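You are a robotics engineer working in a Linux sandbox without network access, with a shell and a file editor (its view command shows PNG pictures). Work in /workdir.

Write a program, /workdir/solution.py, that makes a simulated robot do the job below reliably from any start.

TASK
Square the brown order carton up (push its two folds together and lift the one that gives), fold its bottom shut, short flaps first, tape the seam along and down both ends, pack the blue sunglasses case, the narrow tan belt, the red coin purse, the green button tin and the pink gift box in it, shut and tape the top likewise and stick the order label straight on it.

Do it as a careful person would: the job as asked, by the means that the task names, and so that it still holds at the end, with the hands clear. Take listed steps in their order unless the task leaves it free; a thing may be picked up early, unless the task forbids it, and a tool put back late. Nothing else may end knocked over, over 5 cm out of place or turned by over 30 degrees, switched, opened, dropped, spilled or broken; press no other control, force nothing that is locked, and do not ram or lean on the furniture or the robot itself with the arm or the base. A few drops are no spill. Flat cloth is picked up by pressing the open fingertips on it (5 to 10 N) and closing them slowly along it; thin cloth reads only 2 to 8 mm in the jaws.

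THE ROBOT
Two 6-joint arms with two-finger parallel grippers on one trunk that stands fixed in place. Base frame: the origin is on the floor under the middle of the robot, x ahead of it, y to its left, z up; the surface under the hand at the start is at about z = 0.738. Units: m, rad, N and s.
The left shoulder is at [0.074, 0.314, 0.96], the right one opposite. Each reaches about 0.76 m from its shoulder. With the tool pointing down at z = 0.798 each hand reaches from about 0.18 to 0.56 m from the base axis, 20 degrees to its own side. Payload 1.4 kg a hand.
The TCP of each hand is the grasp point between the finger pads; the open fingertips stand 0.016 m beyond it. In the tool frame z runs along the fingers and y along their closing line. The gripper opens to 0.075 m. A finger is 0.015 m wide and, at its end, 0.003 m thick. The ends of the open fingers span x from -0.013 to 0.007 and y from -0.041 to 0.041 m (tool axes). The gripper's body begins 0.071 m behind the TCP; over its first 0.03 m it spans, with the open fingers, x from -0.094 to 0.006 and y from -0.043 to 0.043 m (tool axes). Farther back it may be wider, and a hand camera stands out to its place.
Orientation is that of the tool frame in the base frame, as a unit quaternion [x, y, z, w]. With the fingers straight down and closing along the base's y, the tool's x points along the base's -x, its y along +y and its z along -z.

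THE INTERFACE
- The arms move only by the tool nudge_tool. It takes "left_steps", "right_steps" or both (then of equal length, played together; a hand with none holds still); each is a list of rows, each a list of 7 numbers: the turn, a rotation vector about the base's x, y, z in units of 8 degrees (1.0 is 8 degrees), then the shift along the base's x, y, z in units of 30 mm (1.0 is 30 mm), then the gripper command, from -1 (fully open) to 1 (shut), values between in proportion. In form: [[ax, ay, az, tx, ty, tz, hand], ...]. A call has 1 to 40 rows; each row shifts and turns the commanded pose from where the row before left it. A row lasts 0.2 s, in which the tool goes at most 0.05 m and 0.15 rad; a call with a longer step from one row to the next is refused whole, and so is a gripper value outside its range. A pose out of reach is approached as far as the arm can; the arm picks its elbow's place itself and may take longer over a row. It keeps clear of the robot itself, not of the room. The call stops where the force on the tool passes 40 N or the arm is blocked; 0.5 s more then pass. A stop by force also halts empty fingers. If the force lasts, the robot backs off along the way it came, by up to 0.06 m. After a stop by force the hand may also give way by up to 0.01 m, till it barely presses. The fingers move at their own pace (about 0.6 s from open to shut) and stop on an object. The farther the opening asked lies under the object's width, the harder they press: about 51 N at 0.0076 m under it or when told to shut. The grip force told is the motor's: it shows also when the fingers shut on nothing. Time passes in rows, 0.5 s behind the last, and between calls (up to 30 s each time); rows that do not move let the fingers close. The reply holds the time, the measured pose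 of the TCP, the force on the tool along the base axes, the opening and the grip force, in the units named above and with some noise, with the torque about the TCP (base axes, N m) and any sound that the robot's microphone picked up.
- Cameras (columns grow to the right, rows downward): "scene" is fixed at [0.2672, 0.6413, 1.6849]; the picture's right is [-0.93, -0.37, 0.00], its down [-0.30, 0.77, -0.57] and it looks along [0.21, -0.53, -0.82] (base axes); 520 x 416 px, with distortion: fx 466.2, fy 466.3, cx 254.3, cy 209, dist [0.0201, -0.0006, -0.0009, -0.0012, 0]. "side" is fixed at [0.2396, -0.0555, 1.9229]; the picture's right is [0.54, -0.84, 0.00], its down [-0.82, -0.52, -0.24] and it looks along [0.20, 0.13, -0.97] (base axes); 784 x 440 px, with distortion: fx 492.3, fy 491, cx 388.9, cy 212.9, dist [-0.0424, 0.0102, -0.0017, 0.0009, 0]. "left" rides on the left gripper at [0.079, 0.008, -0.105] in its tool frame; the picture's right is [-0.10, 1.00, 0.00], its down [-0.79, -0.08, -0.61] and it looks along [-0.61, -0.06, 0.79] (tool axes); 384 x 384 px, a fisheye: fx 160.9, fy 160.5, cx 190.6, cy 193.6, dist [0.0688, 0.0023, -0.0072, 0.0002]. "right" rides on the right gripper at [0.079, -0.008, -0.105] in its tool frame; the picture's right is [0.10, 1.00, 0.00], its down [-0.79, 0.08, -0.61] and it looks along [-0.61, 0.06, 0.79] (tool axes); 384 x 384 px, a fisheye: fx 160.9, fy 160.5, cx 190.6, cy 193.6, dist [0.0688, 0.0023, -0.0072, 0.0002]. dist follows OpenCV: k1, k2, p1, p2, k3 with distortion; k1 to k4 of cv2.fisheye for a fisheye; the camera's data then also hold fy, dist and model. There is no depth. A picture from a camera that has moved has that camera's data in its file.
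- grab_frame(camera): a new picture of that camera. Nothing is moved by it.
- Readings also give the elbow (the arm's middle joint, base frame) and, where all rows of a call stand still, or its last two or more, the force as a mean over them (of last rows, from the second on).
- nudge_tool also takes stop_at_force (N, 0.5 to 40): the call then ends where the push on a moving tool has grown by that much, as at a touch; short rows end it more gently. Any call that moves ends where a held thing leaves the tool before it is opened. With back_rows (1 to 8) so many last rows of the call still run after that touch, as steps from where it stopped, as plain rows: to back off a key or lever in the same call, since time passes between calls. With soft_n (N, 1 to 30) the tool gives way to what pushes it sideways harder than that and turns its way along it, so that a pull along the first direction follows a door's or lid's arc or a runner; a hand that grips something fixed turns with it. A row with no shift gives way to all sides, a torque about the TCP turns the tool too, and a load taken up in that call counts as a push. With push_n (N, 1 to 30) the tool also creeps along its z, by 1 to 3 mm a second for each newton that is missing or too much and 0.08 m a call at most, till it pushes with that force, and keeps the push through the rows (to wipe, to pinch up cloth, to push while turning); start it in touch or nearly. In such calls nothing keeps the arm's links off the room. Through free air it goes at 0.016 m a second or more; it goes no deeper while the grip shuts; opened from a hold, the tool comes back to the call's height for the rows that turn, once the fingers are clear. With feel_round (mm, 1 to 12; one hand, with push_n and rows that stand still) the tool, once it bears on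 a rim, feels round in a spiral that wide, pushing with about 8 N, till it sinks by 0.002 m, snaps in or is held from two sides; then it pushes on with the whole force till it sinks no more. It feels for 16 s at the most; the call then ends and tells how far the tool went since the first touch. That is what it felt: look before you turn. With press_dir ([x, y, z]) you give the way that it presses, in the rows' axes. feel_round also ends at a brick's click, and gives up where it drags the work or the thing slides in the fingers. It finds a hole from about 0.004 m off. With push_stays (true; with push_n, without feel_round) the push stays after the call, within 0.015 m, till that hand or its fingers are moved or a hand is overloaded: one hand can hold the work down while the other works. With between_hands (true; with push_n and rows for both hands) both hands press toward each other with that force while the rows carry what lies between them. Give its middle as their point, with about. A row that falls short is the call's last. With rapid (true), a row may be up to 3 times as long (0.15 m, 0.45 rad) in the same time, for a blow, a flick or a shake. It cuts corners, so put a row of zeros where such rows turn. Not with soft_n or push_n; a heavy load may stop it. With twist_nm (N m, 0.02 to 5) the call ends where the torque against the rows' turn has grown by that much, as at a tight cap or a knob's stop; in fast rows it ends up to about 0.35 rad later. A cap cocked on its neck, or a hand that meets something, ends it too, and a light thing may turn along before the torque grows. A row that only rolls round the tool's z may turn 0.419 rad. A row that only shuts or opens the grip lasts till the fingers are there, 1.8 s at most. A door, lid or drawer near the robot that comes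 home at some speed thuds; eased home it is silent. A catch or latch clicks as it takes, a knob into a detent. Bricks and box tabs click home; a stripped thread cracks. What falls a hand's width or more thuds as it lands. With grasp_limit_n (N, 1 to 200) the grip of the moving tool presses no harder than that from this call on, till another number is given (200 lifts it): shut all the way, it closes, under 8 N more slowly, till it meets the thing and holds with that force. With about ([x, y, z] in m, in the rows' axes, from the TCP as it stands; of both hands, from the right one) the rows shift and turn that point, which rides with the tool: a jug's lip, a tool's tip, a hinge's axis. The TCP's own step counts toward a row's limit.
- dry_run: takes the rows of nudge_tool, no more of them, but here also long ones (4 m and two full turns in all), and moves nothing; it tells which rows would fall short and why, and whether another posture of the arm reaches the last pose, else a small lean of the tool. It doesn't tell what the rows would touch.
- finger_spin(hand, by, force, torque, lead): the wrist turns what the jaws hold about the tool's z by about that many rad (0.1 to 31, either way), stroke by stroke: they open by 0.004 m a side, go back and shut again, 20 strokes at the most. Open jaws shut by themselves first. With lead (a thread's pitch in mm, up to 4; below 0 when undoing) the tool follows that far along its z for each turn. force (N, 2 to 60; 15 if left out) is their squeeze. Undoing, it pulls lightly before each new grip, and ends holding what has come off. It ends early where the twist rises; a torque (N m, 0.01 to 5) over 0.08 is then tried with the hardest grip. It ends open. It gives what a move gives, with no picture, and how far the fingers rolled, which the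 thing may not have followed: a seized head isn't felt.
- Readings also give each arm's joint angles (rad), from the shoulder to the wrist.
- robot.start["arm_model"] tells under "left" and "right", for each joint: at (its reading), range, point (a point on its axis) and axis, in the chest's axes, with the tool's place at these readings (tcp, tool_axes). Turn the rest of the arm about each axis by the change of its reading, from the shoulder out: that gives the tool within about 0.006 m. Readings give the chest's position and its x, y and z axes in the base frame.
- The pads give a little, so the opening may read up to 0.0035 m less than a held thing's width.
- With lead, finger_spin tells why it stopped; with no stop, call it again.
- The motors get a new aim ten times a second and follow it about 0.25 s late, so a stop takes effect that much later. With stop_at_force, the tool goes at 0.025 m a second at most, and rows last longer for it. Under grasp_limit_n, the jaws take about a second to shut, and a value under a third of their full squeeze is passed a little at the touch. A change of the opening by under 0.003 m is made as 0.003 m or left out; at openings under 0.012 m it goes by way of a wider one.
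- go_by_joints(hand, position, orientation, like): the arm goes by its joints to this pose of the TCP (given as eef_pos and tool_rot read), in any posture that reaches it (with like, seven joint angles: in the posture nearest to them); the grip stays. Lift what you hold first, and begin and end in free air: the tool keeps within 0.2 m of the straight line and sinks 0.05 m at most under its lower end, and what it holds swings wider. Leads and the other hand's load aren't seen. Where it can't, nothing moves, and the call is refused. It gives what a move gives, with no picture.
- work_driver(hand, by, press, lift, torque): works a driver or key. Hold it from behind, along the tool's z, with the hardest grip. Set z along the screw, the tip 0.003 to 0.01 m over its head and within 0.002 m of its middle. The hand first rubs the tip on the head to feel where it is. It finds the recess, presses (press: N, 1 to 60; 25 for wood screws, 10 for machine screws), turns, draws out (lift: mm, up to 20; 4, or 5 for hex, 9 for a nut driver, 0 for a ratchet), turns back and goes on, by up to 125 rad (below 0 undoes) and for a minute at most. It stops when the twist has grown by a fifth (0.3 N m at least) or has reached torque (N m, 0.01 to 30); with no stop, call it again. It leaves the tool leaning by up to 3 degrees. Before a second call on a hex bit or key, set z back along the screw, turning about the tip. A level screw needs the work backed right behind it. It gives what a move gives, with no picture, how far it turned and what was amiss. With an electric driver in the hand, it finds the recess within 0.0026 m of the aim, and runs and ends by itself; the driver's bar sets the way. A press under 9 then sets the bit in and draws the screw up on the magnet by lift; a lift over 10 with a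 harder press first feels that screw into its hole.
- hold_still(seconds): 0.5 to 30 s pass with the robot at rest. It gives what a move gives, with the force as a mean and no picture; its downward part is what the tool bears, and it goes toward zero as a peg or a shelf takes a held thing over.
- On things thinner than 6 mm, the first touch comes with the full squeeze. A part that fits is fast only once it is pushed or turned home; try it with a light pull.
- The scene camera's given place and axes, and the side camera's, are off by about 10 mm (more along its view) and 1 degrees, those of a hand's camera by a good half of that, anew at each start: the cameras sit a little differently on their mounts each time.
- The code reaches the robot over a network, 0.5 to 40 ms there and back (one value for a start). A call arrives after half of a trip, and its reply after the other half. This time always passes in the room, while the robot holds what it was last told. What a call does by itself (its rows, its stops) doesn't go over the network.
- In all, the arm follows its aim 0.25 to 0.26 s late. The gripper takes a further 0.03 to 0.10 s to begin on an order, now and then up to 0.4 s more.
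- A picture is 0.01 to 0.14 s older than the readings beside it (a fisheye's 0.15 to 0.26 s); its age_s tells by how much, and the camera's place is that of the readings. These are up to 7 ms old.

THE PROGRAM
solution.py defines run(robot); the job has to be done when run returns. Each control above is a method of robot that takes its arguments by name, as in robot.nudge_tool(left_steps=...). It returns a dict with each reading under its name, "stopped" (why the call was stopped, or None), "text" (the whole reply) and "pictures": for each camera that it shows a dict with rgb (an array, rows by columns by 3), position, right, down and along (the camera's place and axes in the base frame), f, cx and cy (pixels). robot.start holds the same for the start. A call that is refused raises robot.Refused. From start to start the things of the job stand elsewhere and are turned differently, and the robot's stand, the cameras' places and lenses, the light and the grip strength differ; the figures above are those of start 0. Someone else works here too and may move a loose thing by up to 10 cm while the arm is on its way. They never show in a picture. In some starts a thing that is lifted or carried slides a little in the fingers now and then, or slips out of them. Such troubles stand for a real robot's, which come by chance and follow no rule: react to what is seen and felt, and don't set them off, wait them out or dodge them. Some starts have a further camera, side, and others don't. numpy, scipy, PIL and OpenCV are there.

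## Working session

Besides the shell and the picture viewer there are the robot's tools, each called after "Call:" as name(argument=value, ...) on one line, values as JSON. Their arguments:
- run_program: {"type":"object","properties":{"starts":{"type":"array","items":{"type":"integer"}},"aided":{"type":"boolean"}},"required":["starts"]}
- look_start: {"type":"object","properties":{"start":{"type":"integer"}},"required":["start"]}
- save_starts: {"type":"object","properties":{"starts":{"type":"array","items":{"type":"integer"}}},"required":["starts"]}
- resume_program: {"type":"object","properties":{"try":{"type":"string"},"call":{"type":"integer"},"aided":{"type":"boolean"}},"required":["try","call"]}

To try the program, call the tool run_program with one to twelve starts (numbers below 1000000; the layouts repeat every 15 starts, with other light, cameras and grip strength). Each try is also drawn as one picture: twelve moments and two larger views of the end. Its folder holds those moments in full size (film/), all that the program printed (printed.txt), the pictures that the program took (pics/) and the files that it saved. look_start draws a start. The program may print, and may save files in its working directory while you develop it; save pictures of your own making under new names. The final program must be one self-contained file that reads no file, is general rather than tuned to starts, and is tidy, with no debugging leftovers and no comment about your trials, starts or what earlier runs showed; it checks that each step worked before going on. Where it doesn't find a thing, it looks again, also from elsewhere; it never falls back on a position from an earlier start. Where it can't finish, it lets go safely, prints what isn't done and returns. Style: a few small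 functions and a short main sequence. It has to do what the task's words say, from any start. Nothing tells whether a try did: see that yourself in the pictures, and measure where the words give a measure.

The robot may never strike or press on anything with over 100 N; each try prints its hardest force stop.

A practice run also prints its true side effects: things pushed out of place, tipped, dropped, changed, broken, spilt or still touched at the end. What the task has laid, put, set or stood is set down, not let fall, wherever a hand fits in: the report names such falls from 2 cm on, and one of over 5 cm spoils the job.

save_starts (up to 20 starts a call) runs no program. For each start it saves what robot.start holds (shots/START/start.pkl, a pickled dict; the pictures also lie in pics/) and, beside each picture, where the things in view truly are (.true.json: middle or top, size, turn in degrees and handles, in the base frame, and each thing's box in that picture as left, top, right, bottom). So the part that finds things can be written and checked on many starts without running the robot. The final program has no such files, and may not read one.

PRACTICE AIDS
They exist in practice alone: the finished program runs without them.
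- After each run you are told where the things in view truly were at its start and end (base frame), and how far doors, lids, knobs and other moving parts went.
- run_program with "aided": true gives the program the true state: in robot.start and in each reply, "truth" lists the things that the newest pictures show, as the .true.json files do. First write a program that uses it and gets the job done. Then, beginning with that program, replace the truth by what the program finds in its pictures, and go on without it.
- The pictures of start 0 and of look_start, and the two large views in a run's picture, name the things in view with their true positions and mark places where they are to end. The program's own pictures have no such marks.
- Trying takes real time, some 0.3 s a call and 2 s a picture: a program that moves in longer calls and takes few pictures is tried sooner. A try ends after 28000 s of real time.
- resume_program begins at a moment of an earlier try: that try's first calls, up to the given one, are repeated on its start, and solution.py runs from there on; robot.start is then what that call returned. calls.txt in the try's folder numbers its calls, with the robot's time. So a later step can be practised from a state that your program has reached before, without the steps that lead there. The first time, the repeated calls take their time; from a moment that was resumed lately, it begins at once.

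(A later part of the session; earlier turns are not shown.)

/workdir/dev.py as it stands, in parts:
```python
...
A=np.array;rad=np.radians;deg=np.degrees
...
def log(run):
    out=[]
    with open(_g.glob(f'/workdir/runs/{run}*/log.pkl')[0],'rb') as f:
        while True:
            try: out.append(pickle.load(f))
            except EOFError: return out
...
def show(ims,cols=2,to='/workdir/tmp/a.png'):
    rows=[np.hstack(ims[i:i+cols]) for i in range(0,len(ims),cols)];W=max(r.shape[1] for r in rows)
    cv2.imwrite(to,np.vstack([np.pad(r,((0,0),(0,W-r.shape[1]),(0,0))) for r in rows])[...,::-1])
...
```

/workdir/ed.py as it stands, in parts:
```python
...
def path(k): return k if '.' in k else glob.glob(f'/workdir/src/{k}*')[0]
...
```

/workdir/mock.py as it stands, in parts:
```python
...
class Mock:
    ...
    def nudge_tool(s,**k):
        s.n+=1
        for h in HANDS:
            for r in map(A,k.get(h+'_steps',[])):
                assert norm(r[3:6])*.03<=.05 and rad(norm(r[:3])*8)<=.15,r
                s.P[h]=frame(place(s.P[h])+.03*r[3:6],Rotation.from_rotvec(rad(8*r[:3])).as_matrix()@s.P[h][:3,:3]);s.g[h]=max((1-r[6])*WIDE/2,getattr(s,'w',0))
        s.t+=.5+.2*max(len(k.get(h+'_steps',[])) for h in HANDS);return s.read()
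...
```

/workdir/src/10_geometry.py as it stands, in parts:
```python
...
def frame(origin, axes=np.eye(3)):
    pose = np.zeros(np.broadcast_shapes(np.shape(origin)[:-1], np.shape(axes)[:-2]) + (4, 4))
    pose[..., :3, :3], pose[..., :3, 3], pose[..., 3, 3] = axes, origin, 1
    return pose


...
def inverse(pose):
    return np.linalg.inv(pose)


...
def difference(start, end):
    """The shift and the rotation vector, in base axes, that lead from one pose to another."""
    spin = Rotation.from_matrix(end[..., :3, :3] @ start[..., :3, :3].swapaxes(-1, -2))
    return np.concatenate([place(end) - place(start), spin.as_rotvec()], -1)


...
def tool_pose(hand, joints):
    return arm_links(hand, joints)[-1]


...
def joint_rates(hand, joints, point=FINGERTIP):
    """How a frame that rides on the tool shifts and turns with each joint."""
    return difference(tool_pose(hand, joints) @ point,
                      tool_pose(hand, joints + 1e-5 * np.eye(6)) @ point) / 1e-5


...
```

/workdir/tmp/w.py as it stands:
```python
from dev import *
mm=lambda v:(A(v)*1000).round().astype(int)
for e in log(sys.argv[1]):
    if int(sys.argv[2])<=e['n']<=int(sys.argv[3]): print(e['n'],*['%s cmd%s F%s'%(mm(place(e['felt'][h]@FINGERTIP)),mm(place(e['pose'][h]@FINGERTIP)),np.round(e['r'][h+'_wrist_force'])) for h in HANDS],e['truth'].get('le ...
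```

```bash
cd /workdir; cat > tmp/sync.py <<'E'
from dev import *
for run in sys.argv[1:]:
  L=log(run)
  for h in HANDS:
    E=[];E0=[];N=[]
    for e in L:
        r=e['r'];q=np.delete(r[h+'_joint angles'],2);M=frame(r[h+'_eef_pos'],tool_pose(h,q)[:3,:3])
        w=np.r_[r[h+'_wrist_force'],r[h+'_wrist_torque']]
        give=joint_rates(h,q,np.eye(4))@w/STIFFNESS
        C=tool_pose(h,q-give)@inverse(tool_pose(h,q))@M
        f=lambda P:difference(e['sent'][h],P)*np.r_[[1000]*3,[57.3]*3]
        E.append(f(C));E0.append(f(M));N.append(e['n'])
    E,E0=A(E),A(E0)
    print(run,h,'model: mean',E.mean(0).round(1),'sd',E.std(0).round(1),'| measured: sd',E0.std(0).round(1))
    print('    by part',*[E[i:i+60,:3].mean(0).round().astype(int) for i in range(0,len(E),60)])
E
./py tmp/sync.py 100_start90 100_start92 100_start104 100_start99; grep -v "heard: [rs]" runs/100_start99/out.txt | sed -n '/STEP 16/,/STEP 17/p' | cut -c1-250;./py tmp/w.py 100_start99 636 690 | cut -c48-200
```

```text
100_start90 left model: mean [ 1.1 -0.9  0.6 -0.  -0.1 -0. ] sd [5.4 2.8 2.7 0.8 1.4 0.5] | measured: sd [8.8 8.4 8.3 2.5 2.3 0.7]
    by part [2 0 0] [ 1 -1  0] [ 5 -1  0] [0 1 1] [ 1 -1  2] [ 1 -2  1] [-1 -2  0] [-1 -1  1]
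100_start90 right model: mean [-0.4 -1.5 -0.7  0.  -0.   0.1] sd [5.1 2.6 3.1 0.6 1.5 0.5] | measured: sd [8.7 9.6 9.9 2.8 3.  1.3]
    by part [ 0  1 -1] [ 0  1 -2] [ 1 -1  0] [ 1 -3  0] [-2 -3  0] [-1 -2 -2] [-1 -3 -1] [-2 -2  0]
100_start92 left model: mean [ 2.7 -0.5 -1.1 -0.  -0.1 -0. ] sd [5.8 3.  3.5 0.8 1.6 0.5] | measured: sd [9.6 8.8 8.8 2.6 2.4 0.9]
    by part [0 0 0] [-1  0 -1] [ 5 -1 -1] [3 0 0] [ 4 -2  0] [ 6 -1 -1] [ 3  0 -3] [ 2  0 -1]
100_start92 right model: mean [ 1.   3.  -2.2 -0.1 -0.1 -0. ] sd [4.9 2.7 3.1 0.7 1.4 0.6] | measured: sd [ 9.  10.1 10.2  2.8  3.1  1.4]
    by part [1 1 0] [ 1  2 -2] [ 0  2 -2] [ 1  3 -2] [ 1  3 -3] [ 1  4 -3] [ 2  5 -3] [-1  6 -3]
100_start104 left model: mean [ 0.   0.8 -2.3  0.5 -0.3 -0.7] sd [12.1 22.1  9.7  3.   2.  11.5] | measured: sd [12.7 23.3 12.3  3.7  2.3 11.5]
    by part [0 0 0] [ 0  0 -1] [ 4  0 -1] [ 3 -1  0] [ 6  9 -4] [-5 -1 -5] [-4 -1 -4] [-9  0 -3]
100_start104 right model: mean [ 0.8  2.3 -1.9  0.2  0.   0. ] sd [4.9 2.3 3.4 0.7 1.5 0.7] | measured: sd [8.6 9.1 9.9 2.7 3.  1.4]
    by part [1 1 0] [ 2  2 -1] [1 2 0] [ 3  2 -2] [ 4  2 -1] [-2  2 -5] [-2  4 -3] [ 0  3 -3]
100_start99 left model: mean [ 1.3 -2.6  0.4 -0.  -0.4  0. ] sd [6.3 3.7 3.8 0.9 1.7 0.5] | measured: sd [8.  8.4 8.2 2.4 2.1 0.8]
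    by part [ 1 -1  0] [-2 -1  0] [ 1 -1 -1] [ 0 -1  0] [ 1 -2  1] [ 0 -2 -1] [ 5 -6  3] [ 3 -6  0] [ 2 -5  1]
100_start99 right model: mean [ 1.4 -1.1  0.8 -0.1  0.1 -0. ] sd [5.3 2.4 2.9 0.7 1.5 0.6] | measured: sd [8.7 8.8 9.2 2.6 2.9 1.3]
    by part [1 0 0] [4 0 0] [ 1 -1  2] [ 3 -2  1] [ 1 -1  1] [ 1 -2  1] [ 1 -1  0] [1 0 0] [ 0 -1  0]
STEP 16 taping the top
  see 614 carton 0.70  [0.434 0.016] 157 skew -4 moved 1 err [ 2  6 -1] [-0.  -0.  -1.6]
  see 620 tape gun 0.80  [ 0.375 -0.374] -3  moved 4 err [-3  0  0] [0.  0.  1.4]
  [0.78]  [0.78]  see 623 tape gun 0.78  [ 0.375 -0.373] -3  moved 1 err [-2  1  0] [0.  0.  1.4]
  see 636 tape gun 0.84  [ 0.39  -0.327] -59  moved 2 err [-2  7  0] [ 0.   0.  -1.6]
  [0.97]  [0.97]  see 639 tape gun 0.86  [ 0.391 -0.329] -58  moved 2 err [-2  5  0] [ 0.   0.  -0.8]
  # 644 ['stopped in row 6 (right hand): the held thing left the tool; the commanded pose is now the measured one']
  WHY goal right room 0.83  [] all 53 | from right room 0.56  ['tape gun #66 0'] all 53
TROUBLE 644 a move was stopped: stopped in row 6 (right hand): the held thing left the tool; the commanded pose is now the measured one ['use_gun', 'sight_gun', 'reach', '_go2', 'go', '_play2', '_play2', 'play']
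644   state L[-1  1 -1] R[-1  0  1] | bbf=90 btf=53 ftf=47 ltf=90 rtf=88 [0.476, 0.093, 0.799] -23.0 90 roller [-215  363  -32] lam 68 tilt 49 inhand [  4 -92 -71] [ -87  -85 -102] Ltip [119 -92 222]
Trying again: a move was stopped: stopped in row 6 (right hand): the held thing left the tool; the commanded pose is now the measured one.
  see 652 carton 0.66  [0.433 0.017] 157 skew -5 moved 1 err [ 1  6 -1] [-0.  -0.  -1.7]
  see 658 tape gun 0.68  [ 0.432 -0.25 ] 266  moved 54 err [2 6 0] [ 0.  0. -1.]
  [0.99]  [0.99]  see 661 tape gun 0.79  [ 0.431 -0.25 ] 266  moved 1 err [1 6 0] [ 0.   0.  -0.2]
  # 662 ['stopped in row 6 (right hand): the force on the tool passed its limit at 61 N (the readings are from after the stop); the commanded pose is now the measured one']
TROUBLE 662 a move was stopped: stopped in row 6 (right hand): the force on the tool passed its limit at 61 N (the readings are from after the stop); the commanded pose is now the measured one ['use_gun', 'take_gun', 'lift_gun', 'take', 'move', '_pla
662   state L[0 0 0] R[-1  1  5] | bbf=90 btf=53 fbf=90 ftf=47 lbf=89 ltf=90 rtf=88 [0.476, 0.093, 0.799] -23.0 90 
Trying again: a move was stopped: stopped in row 6 (right hand): the force on the tool passed its limit at 61 N (the readings are from after the stop); the commanded pose is now the measured one.
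  see 669 carton 0.70  [0.434 0.016] 159 skew -3 moved 1 err [ 2  5 -1] [-0. -0.  0.]
  see 680 carton 0.70  [0.442 0.026] 159 skew -3 moved 1 err [ 1  5 -1] [-0.  -0.   0.5]
  see 686 tape gun 0.82  [ 0.429 -0.252] 266  moved 2 err [-1  5  0] [ 0.  0. -1.]
  [0.99]  [0.99]  see 689 tape gun 0.86  [ 0.43 -0.25] 266  moved 1 err [-1  6  0] [ 0.   0.  -0.3]
  [0.85]  see 697 tape 0.85  [ 0.593 -0.035] 160  moved 1 
  [0.71]  [0.71]  see 697 carton 0.69  [0.443 0.024] 158 skew -3 moved 2 err [ 2  4 -1] [-0. -0. -0.]
729 DONE use_gun L[-1  0  0] R[ 2  1 -1] | btf=90 fbf=90 ftf=90 ltf=90 rbf=89 rtf=90 [0.483, 0.104, 0.799] -23.0 90 
CK 729 t=1307
  see 735 tape gun 0.78  [ 0.426 -0.252] 265  moved 4 err [0 4 0] [ 0.   0.  -1.6]
  [0.99]  [0.99]  see 738 tape gun 0.84  [ 0.426 -0.251] 267  moved 1 err [0 5 0] [0.  0.  0.1]
  see 751 tape gun 0.79  [ 0.421 -0.254] -52  moved 6 
  [0.74]  [0.76]  see 754 tape gun 0.77  [ 0.421 -0.254] -52  moved 0 err [-3  0  0] [ 0.   0.  -1.2]
  see 767 tape gun 0.79  [ 0.377 -0.376] -4  moved 5 err [-2 -4  0] [0.  0.  0.2]
767 DONE return_gun L[-2  1 -1] R[ 1  0 -1] | btf=90 fbf=90 ftf=90 ltf=90 rbf=89 rtf=90 [0.483, 0.104, 0.799] -23.0 90 
CK 767 t=1359
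  see 773 carton 0.85  [0.439 0.023] 158 skew -3 moved 4 err [ 1  2 -1] [-0.  -0.  -0.4]
  see 784 carton 0.74  [0.449 0.015] 88 skew -3 moved 10 err [ 0  4 -1] [-0.   0.  -0.7]
784 DONE bring_carton L[0 0 0] R[0 0 0] | btf=90 ftf=90 lbf=89 ltf=90 lw=87 rtf=90 [0.549, 0.012, 0.799] -92.0 90 
CK 784 t=1395
787 DONE look_at L[ 0 -1  1] R[ 0  0 -1] | bbf=90 btf=90 ftf=90 lbf=89 ltf=90 lw=87 rtf=90 [0.549, 0.012, 0.799] -92.0 90 
CK 787 t=1399
790 DONE look_at L[ 0 -1  1] R[-2  1  0] | btf=90 ftf=90 lbf=89 ltf=90 lw=87 rtf=90 [0.549, 0.012, 0.799] -92.0 90 
CK 790 t=1402
790 DONE tape_shut L[ 0 -1  1] R[-2  1  0] | btf=90 ftf=90 lbf=89 ltf=90 lw=87 rtf=90 [0.549, 0.012, 0.799] -92.0 90 
CK 790 t=1402
STEP 17 taking the label
 0. -1.] [ 350 -287  836] cmd[ 347 -286  834] F[ 0. -1.  1.] 87.9 [0.476, 0.093, 0.799]
 1. -2.] [ 361 -309  760] cmd[ 359 -306  757] F[-1.  1.  1.] 87.9 [0.476, 0.093, 0.799]
 0. -1.] [ 361 -308  760] cmd[ 359 -306  757] F[-1.  0.  1.] 87.9 [0.476, 0.093, 0.799]
 0. -1.] [ 361 -309  771] cmd[ 367 -312  776] F[ 0.  0. -6.] 87.9 [0.476, 0.093, 0.799]
 0. -1.] [ 362 -306  818] cmd[ 367 -312  824] F[-2. -1. -5.] 87.9 [0.476, 0.093, 0.799]
 1. -1.] [ 466 -226  865] cmd[ 466 -226  865] F[-1. -0.  1.] None [0.476, 0.093, 0.799]
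 1. -0.] [ 466 -226  865] cmd[ 466 -226  865] F[-0.  0. -0.] None [0.476, 0.093, 0.799]
 0. -0.] [ 466 -226  865] cmd[ 466 -226  865] F[ 0.  0. -0.] 87.9 [0.476, 0.093, 0.799]
 1. -0.] [ 322 -144 1029] cmd[ 322 -145 1029] F[ 1.  0. -0.] 87.9 [0.476, 0.093, 0.799]
 1. -1.] [ 389 -300  924] cmd[ 389 -298  924] F[0. 0. 0.] 87.9 [0.476, 0.093, 0.799]
 0. -1.] [ 411 -182  905] cmd[ 411 -183  906] F[-1. -1.  0.] 87.9 [0.476, 0.093, 0.799]
 1. -0.] [ 422 -191  833] cmd[ 421 -192  834] F[ 1.  1. -0.] None [0.476, 0.093, 0.799]
. 0.] [ 419 -202  798] cmd[ 419 -202  798] F[-1.  1.  5.] None [0.476, 0.093, 0.799]
 0. -2.] [ 419 -202  799] cmd[ 419 -202  798] F[-1. -0.  2.] None [0.476, 0.093, 0.799]
-0. -2.] [ 333 -124 1054] cmd[ 332 -121 1052] F[ 1. -0.  0.] 87.9 [0.476, 0.093, 0.799]
[ 333 -124 1054] cmd[ 332 -121 1052] F[1. 1. 0.] 87.9 [0.476, 0.093, 0.799]
.] [564 -92 825] cmd[566 -89 824] F[-4.  0.  1.] 87.9 [0.476, 0.093, 0.799]
.] [538 -79 823] cmd[516 -71 827] F[ 3. -3. -2.] 87.9 [0.476, 0.094, 0.799]
.] [545 -70 823] cmd[524 -61 827] F[ 2. -4. -0.] 87.9 [0.483, 0.101, 0.799]
.] [575 -81 826] cmd[574 -80 824] F[-4.  0.  1.] 87.9 [0.485, 0.103, 0.799]
.] [575 -81 826] cmd[574 -80 824] F[-4.  1. -0.] None [0.485, 0.103, 0.799]
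.] [ 384 -110 1077] cmd[ 382 -111 1076] F[ 1. -0.  2.] 87.9 [0.485, 0.103, 0.799]
.] [ 379 -286  948] cmd[ 380 -285  946] F[2. 0. 0.] 87.9 [0.485, 0.103, 0.799]
.] [ 369 -164  915] cmd[ 370 -165  914] F[0. 1. 1.] 87.9 [0.485, 0.103, 0.799]
.] [ 419 -197  835] cmd[ 419 -193  834] F[-2. -1.  0.] None [0.485, 0.103, 0.799]
.] [ 416 -213  759] cmd[ 417 -213  757] F[-0. -0.  1.] None [0.485, 0.103, 0.799]
```

```bash
cd /workdir; cat > tmp/sync2.py <<'E'
from dev import *
import glob
for d in sorted(sum([glob.glob(f'runs/{r}_start*') for r in sys.argv[1:]],[])):
  run=d[5:];L=log(run);vs={int(os.path.basename(f)[:-4]) for f in glob.glob(f'runs/{run}/v/0*.pkl')}
  for h in HANDS:
    E=A([difference(e['sent'][h],frame(e['r'][h+'_eef_pos'],tool_pose(h,np.delete(e['r'][h+'_joint angles'],2))[:3,:3]))*np.r_[[1000]*3,[57.3]*3] for p,e in zip(L,L[1:]) if e['n']+2 in vs and not np.allclose(p['sent'][h],e['sent'][h])])
    P=np.array_split(E,5)
    print(run[-7:],h[0],len(E),*[np.median(p[:,:3],0).round().astype(int) for p in P],'rot',np.median(P[0][:,3:],0).round(1),np.median(P[-1][:,3:],0).round(1),'sd',np.mean([p.std(0) for p in P],0).round(1))
E
./py tmp/sync2.py 100; ./py - <<'E'
from dev import *
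ims=[cv2.resize(cv2.imread(f'/workdir/runs/100_start99/v/{n}.png')[...,::-1],(700,560)) for n in ('0645','0663')]+[cv2.resize(cv2.imread('/workdir/runs/100_start99/v/0661.png')[...,::-1],(560,560))]
show(ims,3)
for e in log('100_start99'):
    if 640<e['n']<692: print(e['n'],e['truth'].get('red tape gun'))
E
```

```text
tart103 l 73 [ 0  0 -1] [ 0 -1 -2] [-1 -1 -2] [-4  0 -1] [-3 -1  0] rot [-0.2 -0.  -0.3] [ 0.2 -0.1  0. ] sd [1.2 1.3 1.6 0.3 0.3 0.3]
tart103 r 68 [0 0 0] [0 1 2] [1 2 3] [0 2 5] [-1  3  3] rot [ 0.1 -0.1 -0. ] [-0.2  0.2  0.1] sd [1.1 1.8 1.5 0.3 0.3 0.3]
tart104 l 66 [0 0 0] [ 1 -1 -1] [ 2 -1  1] [-3 -1 -4] [-6 -1 -4] rot [ 0.1 -0.1 -0.1] [ 0.3 -0.4  0.2] sd [1.5 1.1 1.8 0.4 0.5 0.4]
tart104 r 67 [ 0  0 -1] [ 1  2 -1] [ 2  3 -2] [ 0  3 -3] [-1  3 -3] rot [-0.1  0.1  0.1] [ 0.2 -0.3 -0.7] sd [1.  1.  1.1 0.4 0.4 0.3]
start18 l 55 [0 0 0] [1 0 0] [0 0 0] [0 0 1] [1 0 0] rot [ 0.  -0.2 -0.1] [-0.  -0.  -0.1] sd [0.8 0.8 0.8 0.4 0.3 0.3]
start18 r 31 [1 0 0] [ 0 -1  0] [0 0 0] [0 0 0] [0 0 0] rot [-0.   0.2  0.1] [-0.1 -0.   0. ] sd [0.6 0.8 0.8 0.3 0.2 0.3]
start90 l 71 [2 0 0] [1 0 0] [0 0 2] [ 0 -1  2] [ 0 -2  1] rot [-0.1 -0.1 -0.2] [0.  0.1 0. ] sd [1.  1.1 1.3 0.3 0.4 0.3]
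start90 r 66 [0 0 0] [-1  0 -1] [ 0 -2  0] [-1 -2 -1] [-3 -3 -1] rot [-0. -0.  0.] [-0.2 -0.   0.1] sd [1.  0.9 1.2 0.3 0.3 0.2]
start91 l 71 [ 0  0 -1] [ 2 -1 -2] [ 1  1 -3] [ 2  1 -2] [ 3  1 -1] rot [-0.  -0.2 -0.2] [-0.1 -0.1 -0.1] sd [1.  1.  1.2 0.3 0.2 0.3]
start91 r 66 [1 0 0] [1 1 1] [1 0 1] [1 0 1] [1 2 1] rot [-0.1  0.   0.1] [-0.   0.1  0. ] sd [1.  1.  1.1 0.3 0.3 0.3]
start92 l 62 [ 0  0 -1] [ 1  0 -1] [2 0 0] [ 2 -1 -1] [ 4  0 -1] rot [ 0.1  0.1 -0.1] [ 0.2 -0.1 -0.1] sd [0.8 0.9 1.1 0.4 0.3 0.3]
start92 r 65 [0 0 0] [ 0  2 -1] [ 0  3 -2] [ 0  4 -2] [ 3  5 -3] rot [ 0.1  0.  -0. ] [-0.  0.  0.] sd [0.8 0.8 0.9 0.3 0.3 0.3]
start94 l 73 [ 0  0 -1] [ 0  1 -2] [ 0  1 -1] [ 0 -1 -1] [0 0 0] rot [-0.1 -0.1 -0.1] [-0.2 -0.   0.1] sd [0.8 0.9 1.  0.4 0.3 0.3]
start94 r 68 [0 0 0] [-1 -1  1] [ 1 -1  2] [ 3 -2  3] [ 4 -1  2] rot [-0.1  0.1  0.1] [ 0.2  0.2 -0.4] sd [0.8 0.9 1.1 0.3 0.3 0.3]
start95 l 67 [0 0 0] [ 0 -2  1] [-1 -2  0] [ 0 -2  0] [-1 -1 -1] rot [-0.3  0.1 -0.1] [-0.1  0.   0. ] sd [1.  0.7 1.  0.4 0.4 0.3]
start95 r 67 [0 1 0] [-1  2  1] [0 1 1] [0 2 1] [-1  2  0] rot [-0.2 -0.1  0.2] [-0.1  0.   0.1] sd [0.9 0.8 1.  0.3 0.4 0.3]
start96 l 89 [ 0  0 -1] [-1  0  0] [-2  0  1] [-1  0  0] [-1  2 -2] rot [-0.   0.1  0. ] [0.3 0.2 0. ] sd [0.9 0.8 1.1 0.4 0.3 0.3]
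start96 r 96 [ 1 -1 -1] [-1  0  0] [-2  0  0] [0 1 1] [1 1 0] rot [-0.1  0.1  0.1] [ 0.1 -0.2  0.2] sd [1.  0.9 1.  0.4 0.3 0.3]
start97 l 70 [1 0 0] [ 0 -1  1] [0 0 1] [-1  1  1] [1 2 0] rot [ 0.   0.  -0.1] [0.2 0.2 0. ] sd [1.  1.  1.3 0.3 0.3 0.3]
start97 r 65 [1 0 0] [1 1 0] [-1  2  0] [-2  2  2] [-3  2  2] rot [ 0.1  0.2 -0.1] [ 0.1  0.2 -0.2] sd [0.9 1.  0.9 0.3 0.3 0.3]
start98 l 71 [1 0 0] [-1 -1 -1] [-1 -2  0] [-3 -3 -1] [-5 -2 -1] rot [ 0.  -0.1 -0.2] [-0.1  0.4  0.4] sd [0.6 0.9 1.3 0.4 0.4 0.3]
start98 r 66 [1 1 0] [1 1 1] [1 2 2] [1 1 2] [1 0 2] rot [0.2 0.  0.1] [0.2 0.1 0. ] sd [0.9 1.  1.  0.4 0.3 0.3]
start99 l 75 [-1  0 -1] [-1 -2  0] [-1 -2  1] [ 0 -2 -1] [ 2 -6  1] rot [ 0.1  0.  -0.2] [-0.2  0.1  0.2] sd [1.1 1.4 1.5 0.4 0.3 0.3]
start99 r 81 [2 0 0] [2 0 2] [ 1 -2  2] [ 1 -1  1] [ 1 -1  1] rot [-0.   0.1 -0. ] [-0.3  0.2  0.2] sd [1.4 1.4 1.3 0.4 0.3 0.3]
641 {'name': 'red tape gun', 'centre': [0.403, -0.332, 0.776], 'size': [0.307, 0.125, 0.058], 'yaw': -59.0, 'tilt': 0, 'foot_top_z': [0.746, 0.805], 'handles': [[0.34, -0.26, 0.776]]}
642 {'name': 'red tape gun', 'centre': [0.403, -0.332, 0.786], 'size': [0.307, 0.125, 0.058], 'yaw': -59.0, 'tilt': 0, 'foot_top_z': [0.756, 0.816], 'handles': [[0.34, -0.26, 0.786]]}
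643 {'name': 'red tape gun', 'centre': [0.402, -0.331, 0.833], 'size': [0.307, 0.125, 0.058], 'yaw': -59.0, 'tilt': 0, 'foot_top_z': [0.803, 0.863], 'handles': [[0.339, -0.26, 0.833]]}
644 {'name': 'red tape gun', 'centre': [0.441, -0.255, 0.775], 'size': [0.307, 0.125, 0.058], 'yaw': -94.0, 'tilt': 0, 'foot_top_z': [0.746, 0.804], 'handles': [[0.43, -0.16, 0.775]]}
646 {'name': 'red tape gun', 'centre': [0.441, -0.255, 0.775], 'size': [0.307, 0.125, 0.058], 'yaw': -94.0, 'tilt': 0, 'foot_top_z': [0.746, 0.804], 'handles': [[0.43, -0.16, 0.775]]}
647 {'name': 'red tape gun', 'centre': [0.441, -0.255, 0.775], 'size': [0.307, 0.125, 0.058], 'yaw': -94.0, 'tilt': 0, 'foot_top_z': [0.746, 0.804], 'handles': [[0.43, -0.16, 0.775]]}
650 {'name': 'red tape gun', 'centre': [0.441, -0.255, 0.775], 'size': [0.307, 0.125, 0.058], 'yaw': -94.0, 'tilt': 0, 'foot_top_z': [0.746, 0.804], 'handles': [[0.43, -0.16, 0.775]]}
653 {'name': 'red tape gun', 'centre': [0.441, -0.255, 0.775], 'size': [0.307, 0.125, 0.058], 'yaw': -94.0, 'tilt': 0, 'foot_top_z': [0.746, 0.804], 'handles': [[0.43, -0.16, 0.775]]}
656 {'name': 'red tape gun', 'centre': [0.441, -0.255, 0.775], 'size': [0.307, 0.125, 0.058], 'yaw': -94.0, 'tilt': 0, 'foot_top_z': [0.746, 0.804], 'handles': [[0.43, -0.16, 0.775]]}
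659 {'name': 'red tape gun', 'centre': [0.441, -0.255, 0.775], 'size': [0.307, 0.125, 0.058], 'yaw': -94.0, 'tilt': 0, 'foot_top_z': [0.746, 0.804], 'handles': [[0.43, -0.16, 0.775]]}
662 {'name': 'red tape gun', 'centre': [0.441, -0.255, 0.775], 'size': [0.307, 0.125, 0.058], 'yaw': -94.0, 'tilt': 0, 'foot_top_z': [0.746, 0.804], 'handles': [[0.43, -0.16, 0.775]]}
664 {'name': 'red tape gun', 'centre': [0.441, -0.255, 0.775], 'size': [0.307, 0.125, 0.058], 'yaw': -94.0, 'tilt': 0, 'foot_top_z': [0.746, 0.804], 'handles': [[0.43, -0.16, 0.775]]}
667 {'name': 'red tape gun', 'centre': [0.441, -0.255, 0.775], 'size': [0.307, 0.125, 0.058], 'yaw': -94.0, 'tilt': 0, 'foot_top_z': [0.746, 0.804], 'handles': [[0.43, -0.16, 0.775]]}
670 None
671 None
672 None
673 None
674 None
675 {'name': 'red tape gun', 'centre': [0.441, -0.255, 0.775], 'size': [0.307, 0.125, 0.058], 'yaw': -94.0, 'tilt': 0, 'foot_top_z': [0.746, 0.804], 'handles': [[0.43, -0.16, 0.775]]}
678 {'name': 'red tape gun', 'centre': [0.441, -0.255, 0.775], 'size': [0.307, 0.125, 0.058], 'yaw': -94.0, 'tilt': 0, 'foot_top_z': [0.746, 0.804], 'handles': [[0.43, -0.16, 0.775]]}
681 {'name': 'red tape gun', 'centre': [0.441, -0.255, 0.775], 'size': [0.307, 0.125, 0.058], 'yaw': -94.0, 'tilt': 0, 'foot_top_z': [0.746, 0.804], 'handles': [[0.43, -0.16, 0.775]]}
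684 {'name': 'red tape gun', 'centre': [0.441, -0.255, 0.775], 'size': [0.307, 0.125, 0.058], 'yaw': -94.0, 'tilt': 0, 'foot_top_z': [0.746, 0.804], 'handles': [[0.43, -0.16, 0.775]]}
687 {'name': 'red tape gun', 'centre': [0.441, -0.255, 0.775], 'size': [0.307, 0.125, 0.058], 'yaw': -94.0, 'tilt': 0, 'foot_top_z': [0.746, 0.804], 'handles': [[0.43, -0.16, 0.775]]}
690 {'name': 'red tape gun', 'centre': [0.441, -0.255, 0.775], 'size': [0.307, 0.125, 0.058], 'yaw': -94.0, 'tilt': 0, 'foot_top_z': [0.746, 0.804], 'handles': [[0.43, -0.16, 0.775]]}
691 {'name': 'red tape gun', 'centre': [0.44, -0.255, 0.776], 'size': [0.307, 0.125, 0.058], 'yaw': -94.0, 'tilt': 0, 'foot_top_z': [0.746, 0.805], 'handles': [[0.428, -0.16, 0.776]]}
```

View /workdir/tmp/a.png

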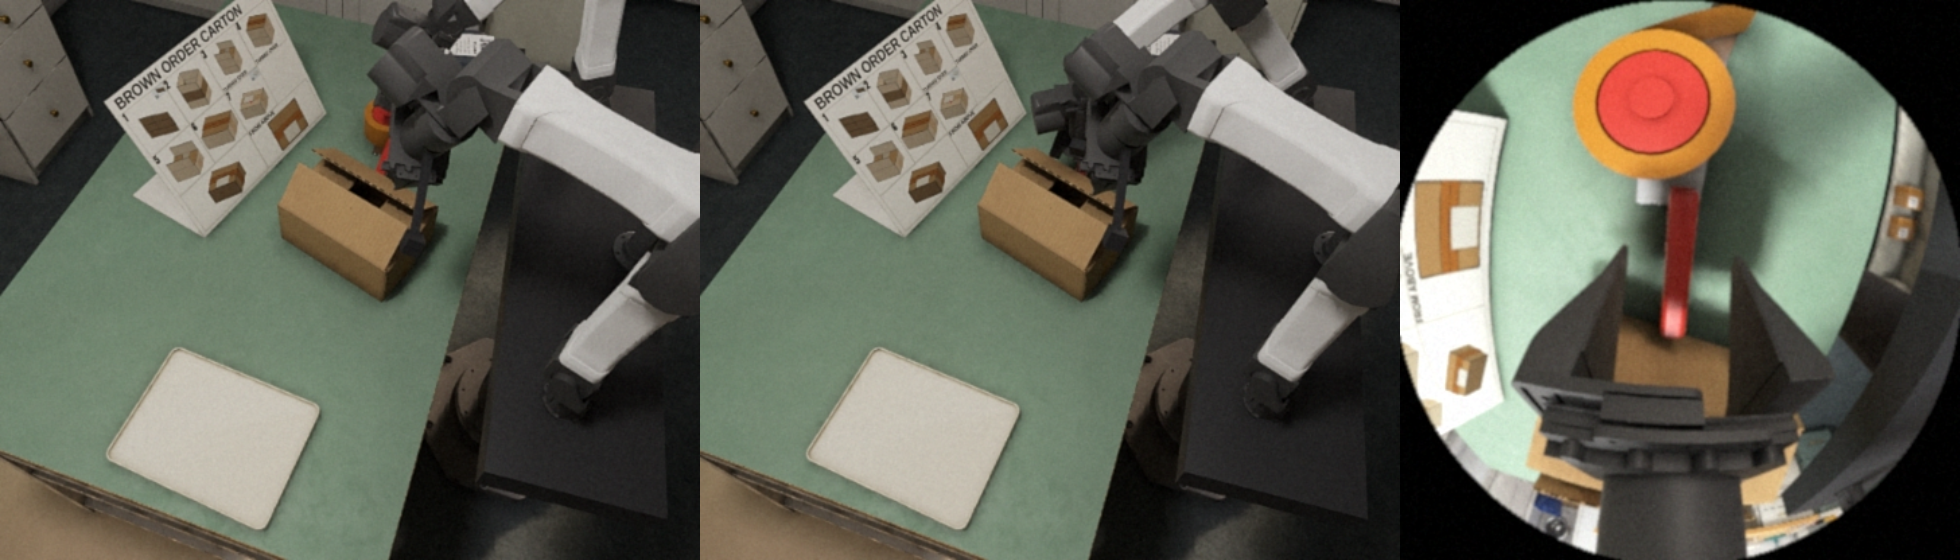

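```bash
cd /workdir; cat > solution.py <<'E'
def run(robot):
    def go(tag,rows):
        r=robot.nudge_tool(left_steps=[[*x,-1] for x in rows])
        print(tag,r['time'],r['left_eef_pos'],r['left_tool_rot'],[l for l in r['text'].split('\n') if not l.startswith(('time','left_','right_','chest','taken')) and 'allow' not in l],r['stopped'])
    Z=[0]*6
    print(robot.start['left_eef_pos'])
    go('up 12, back 12',[[0,0,0,0,0,1]]*12+[[0,0,0,0,0,-1]]*12)
    go('still',[Z]*2)
    go('down 1',[[0,0,0,0,0,-1]])
    go('down 2',[[0,0,0,0,0,-1]]*2)
    go('roll 20, back 20',[[0,0,1,0,0,0]]*20+[[0,0,-1,0,0,0]]*20)
    go('still',[Z]*2)
    go('back 4',[[0,0,-1,0,0,0]]*4)
    go('up 30 small',[[0,0,0,0,0,.2]]*30)
    go('up 3 small',[[0,0,0,0,0,.2]]*3)
    go('down 15 small',[[0,0,0,0,0,-.2]]*15)
    raise SystemError
E
```

```text
(no output)
```

Call:
run_program(starts=[0], aided=true)

```text
start 0: the program crashed; ended at 23 s after 10 calls; force stops 0; side effects: none; picture: runs/101_start0/film.png
truly, at the start (base frame, m): brown order carton middle [0.472, 0.035, 0.739], turned -72.0 degrees; blue sunglasses case middle [0.592, 0.384, 0.758], turned -170.0 degrees; brown order carton inside top [0.43, 0.021, 0.826], turned -72.0 degrees; narrow tan belt middle [0.651, 0.309, 0.755], turned -173.0 degrees; red coin purse middle [0.543, 0.465, 0.753], turned -168.0 degrees; green button tin middle [0.552, 0.297, 0.753], turned -153.0 degrees; pink gift box middle [0.637, 0.476, 0.757], turned -179.0 degrees; order label middle [0.49, -0.502, 0.813], turned -101.0 degrees; brown order carton front bottom flap middle [0.383, 0.005, 0.739], turned to 0.0 degrees (shut 90.0, open 0.0); brown order carton left bottom flap middle [0.376, 0.04, 0.746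], turned to 0.0 degrees (shut 90.0, open 0.0); brown order carton back bottom flap middle [0.437, -0.156, 0.749], turned to 0.0 degrees (shut 90.0, open 0.0); brown order carton left wall middle [0.461, 0.068, 0.746], turned to 2.0 degrees (shut 90.0, open 0.0); brown order carton back wall middle [0.526, -0.126, 0.749], turned to 178.0 degrees (shut 90.0, open 0.0); brown order carton front top flap middle [0.561, 0.065, 0.739], turned to 0.0 degrees (shut 90.0, open 0.0); brown order carton left top flap middle [0.546, 0.097, 0.746], turned to 0.0 degrees (shut 90.0, open 0.0); brown order carton back top flap middle [0.615, -0.097, 0.749], turned to 0.0 degrees (shut 90.0, open 0.0)
truly, at the end (base frame, m): brown order carton middle [0.472, 0.035, 0.739], turned -72.0 degrees; blue sunglasses case middle [0.592, 0.384, 0.758], turned -170.0 degrees; brown order carton inside top [0.43, 0.021, 0.826], turned -72.0 degrees; narrow tan belt middle [0.651, 0.309, 0.755], turned -173.0 degrees; red coin purse middle [0.543, 0.465, 0.753], turned -168.0 degrees; green button tin middle [0.552, 0.297, 0.753], turned -153.0 degrees; pink gift box middle [0.637, 0.476, 0.757], turned -179.0 degrees; order label middle [0.49, -0.502, 0.813], turned -101.0 degrees; brown order carton front bottom flap middle [0.383, 0.005, 0.739], turned to 0.0 degrees (shut 90.0, open 0.0); brown order carton left bottom flap middle [0.376, 0.04, 0.746], turned to 0.0 degrees (shut 90.0, open 0.0); brown order carton back bottom flap middle [0.437, -0.156, 0.749], turned to 0.0 degrees (shut 90.0, open 0.0); brown order carton left wall middle [0.461, 0.068, 0.746], turned to 2.0 degrees (shut 90.0, open 0.0); brown order carton back wall middle [0.526, -0.126, 0.749], turned to 178.0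 degrees (shut 90.0, open 0.0); brown order carton front top flap middle [0.561, 0.065, 0.739], turned to 0.0 degrees (shut 90.0, open 0.0); brown order carton left top flap middle [0.546, 0.097, 0.746], turned to 0.0 degrees (shut 90.0, open 0.0); brown order carton back top flap middle [0.615, -0.097, 0.749], turned to 0.0 degrees (shut 90.0, open 0.0)
truly, parts that move: brown order carton front bottom flap turns from 90 (shut) to 0 (open) degrees: 0 at the start, 0 to 0 on the way, 0 at the end; brown order carton left bottom flap turns from 90 (shut) to 0 (open) degrees: 0 at the start, 0 to 0 on the way, 0 at the end; brown order carton back bottom flap turns from 90 (shut) to 0 (open) degrees: 0 at the start, 0 to 0 on the way, 0 at the end; brown order carton left wall turns from 90 (shut) to 0 (open) degrees: 2 at the start, 2 to 2 on the way, 2 at the end; brown order carton back wall turns from 90 (shut) to 0 (open) degrees: 178 at the start, 178 to 178 on the way, 178 at the end; brown order carton front top flap turns from 90 (shut) to 0 (open) degrees: 0 at the start, 0 to 0 on the way, 0 at the end; brown order carton left top flap turns from 90 (shut) to 0 (open) degrees: 0 at the start, 0 to 0 on the way, 0 at the end; brown order carton back top flap turns from 90 (shut) to 0 (open) degrees: 0 at the start, 0 to 0 on the way, 0 at the end
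[0.2172, 0.508, 0.9754]
up 12, back 12 1.2 [0.2175, 0.5073, 1.0345] [-0.003, 1.0, 0.005, 0.0] ['left hand out of reach, approached as far as the arm can: row 3 (row 3: joint 4 at its end (1 is at the shoulder); short by 0.03 m and 0.0 rad)'] None
still 2.1 [0.2175, 0.5073, 1.0345] [-0.003, 1.0, 0.005, 0.0] [] None
down 1 2.9 [0.2166, 0.5072, 1.0065] [-0.003, 1.0, 0.003, -0.002] [] None
down 2 3.8 [0.2153, 0.5045, 0.9495] [-0.001, 1.0, 0.004, -0.001] [] None
roll 20, back 20 12.3 [0.2151, 0.508, 0.9457] [-0.006, 1.0, 0.004, -0.002] [] None
still 13.3 [0.2152, 0.508, 0.9456] [-0.006, 1.0, 0.004, -0.002] [] None
back 4 14.6 [0.2157, 0.5083, 0.946] [0.268, 0.963, 0.006, -0.001] [] None
up 30 small 18.4 [0.2164, 0.5067, 1.0373] [0.27, 0.963, 0.007, 0.0] ['left hand out of reach, approached as far as the arm can: row 16 (row 16: joint 4 at its end (1 is at the shoulder); short by 0.004 m and 0.0 rad)'] None
up 3 small 19.1 [0.2166, 0.5065, 1.0377] [0.272, 0.962, 0.008, 0.001] ['left hand out of reach, approached as far as the arm can: row 1 (row 1: joint 4 at its end (1 is at the shoulder); short by 0.005 m and 0.0 rad)'] None
down 15 small 22.7 [0.2153, 0.5078, 0.9511] [0.271, 0.963, 0.009, 0.002] [] None
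Traceback (most recent call last):
  File "solution.py", line 17, in run
    raise SystemError
SystemError
```

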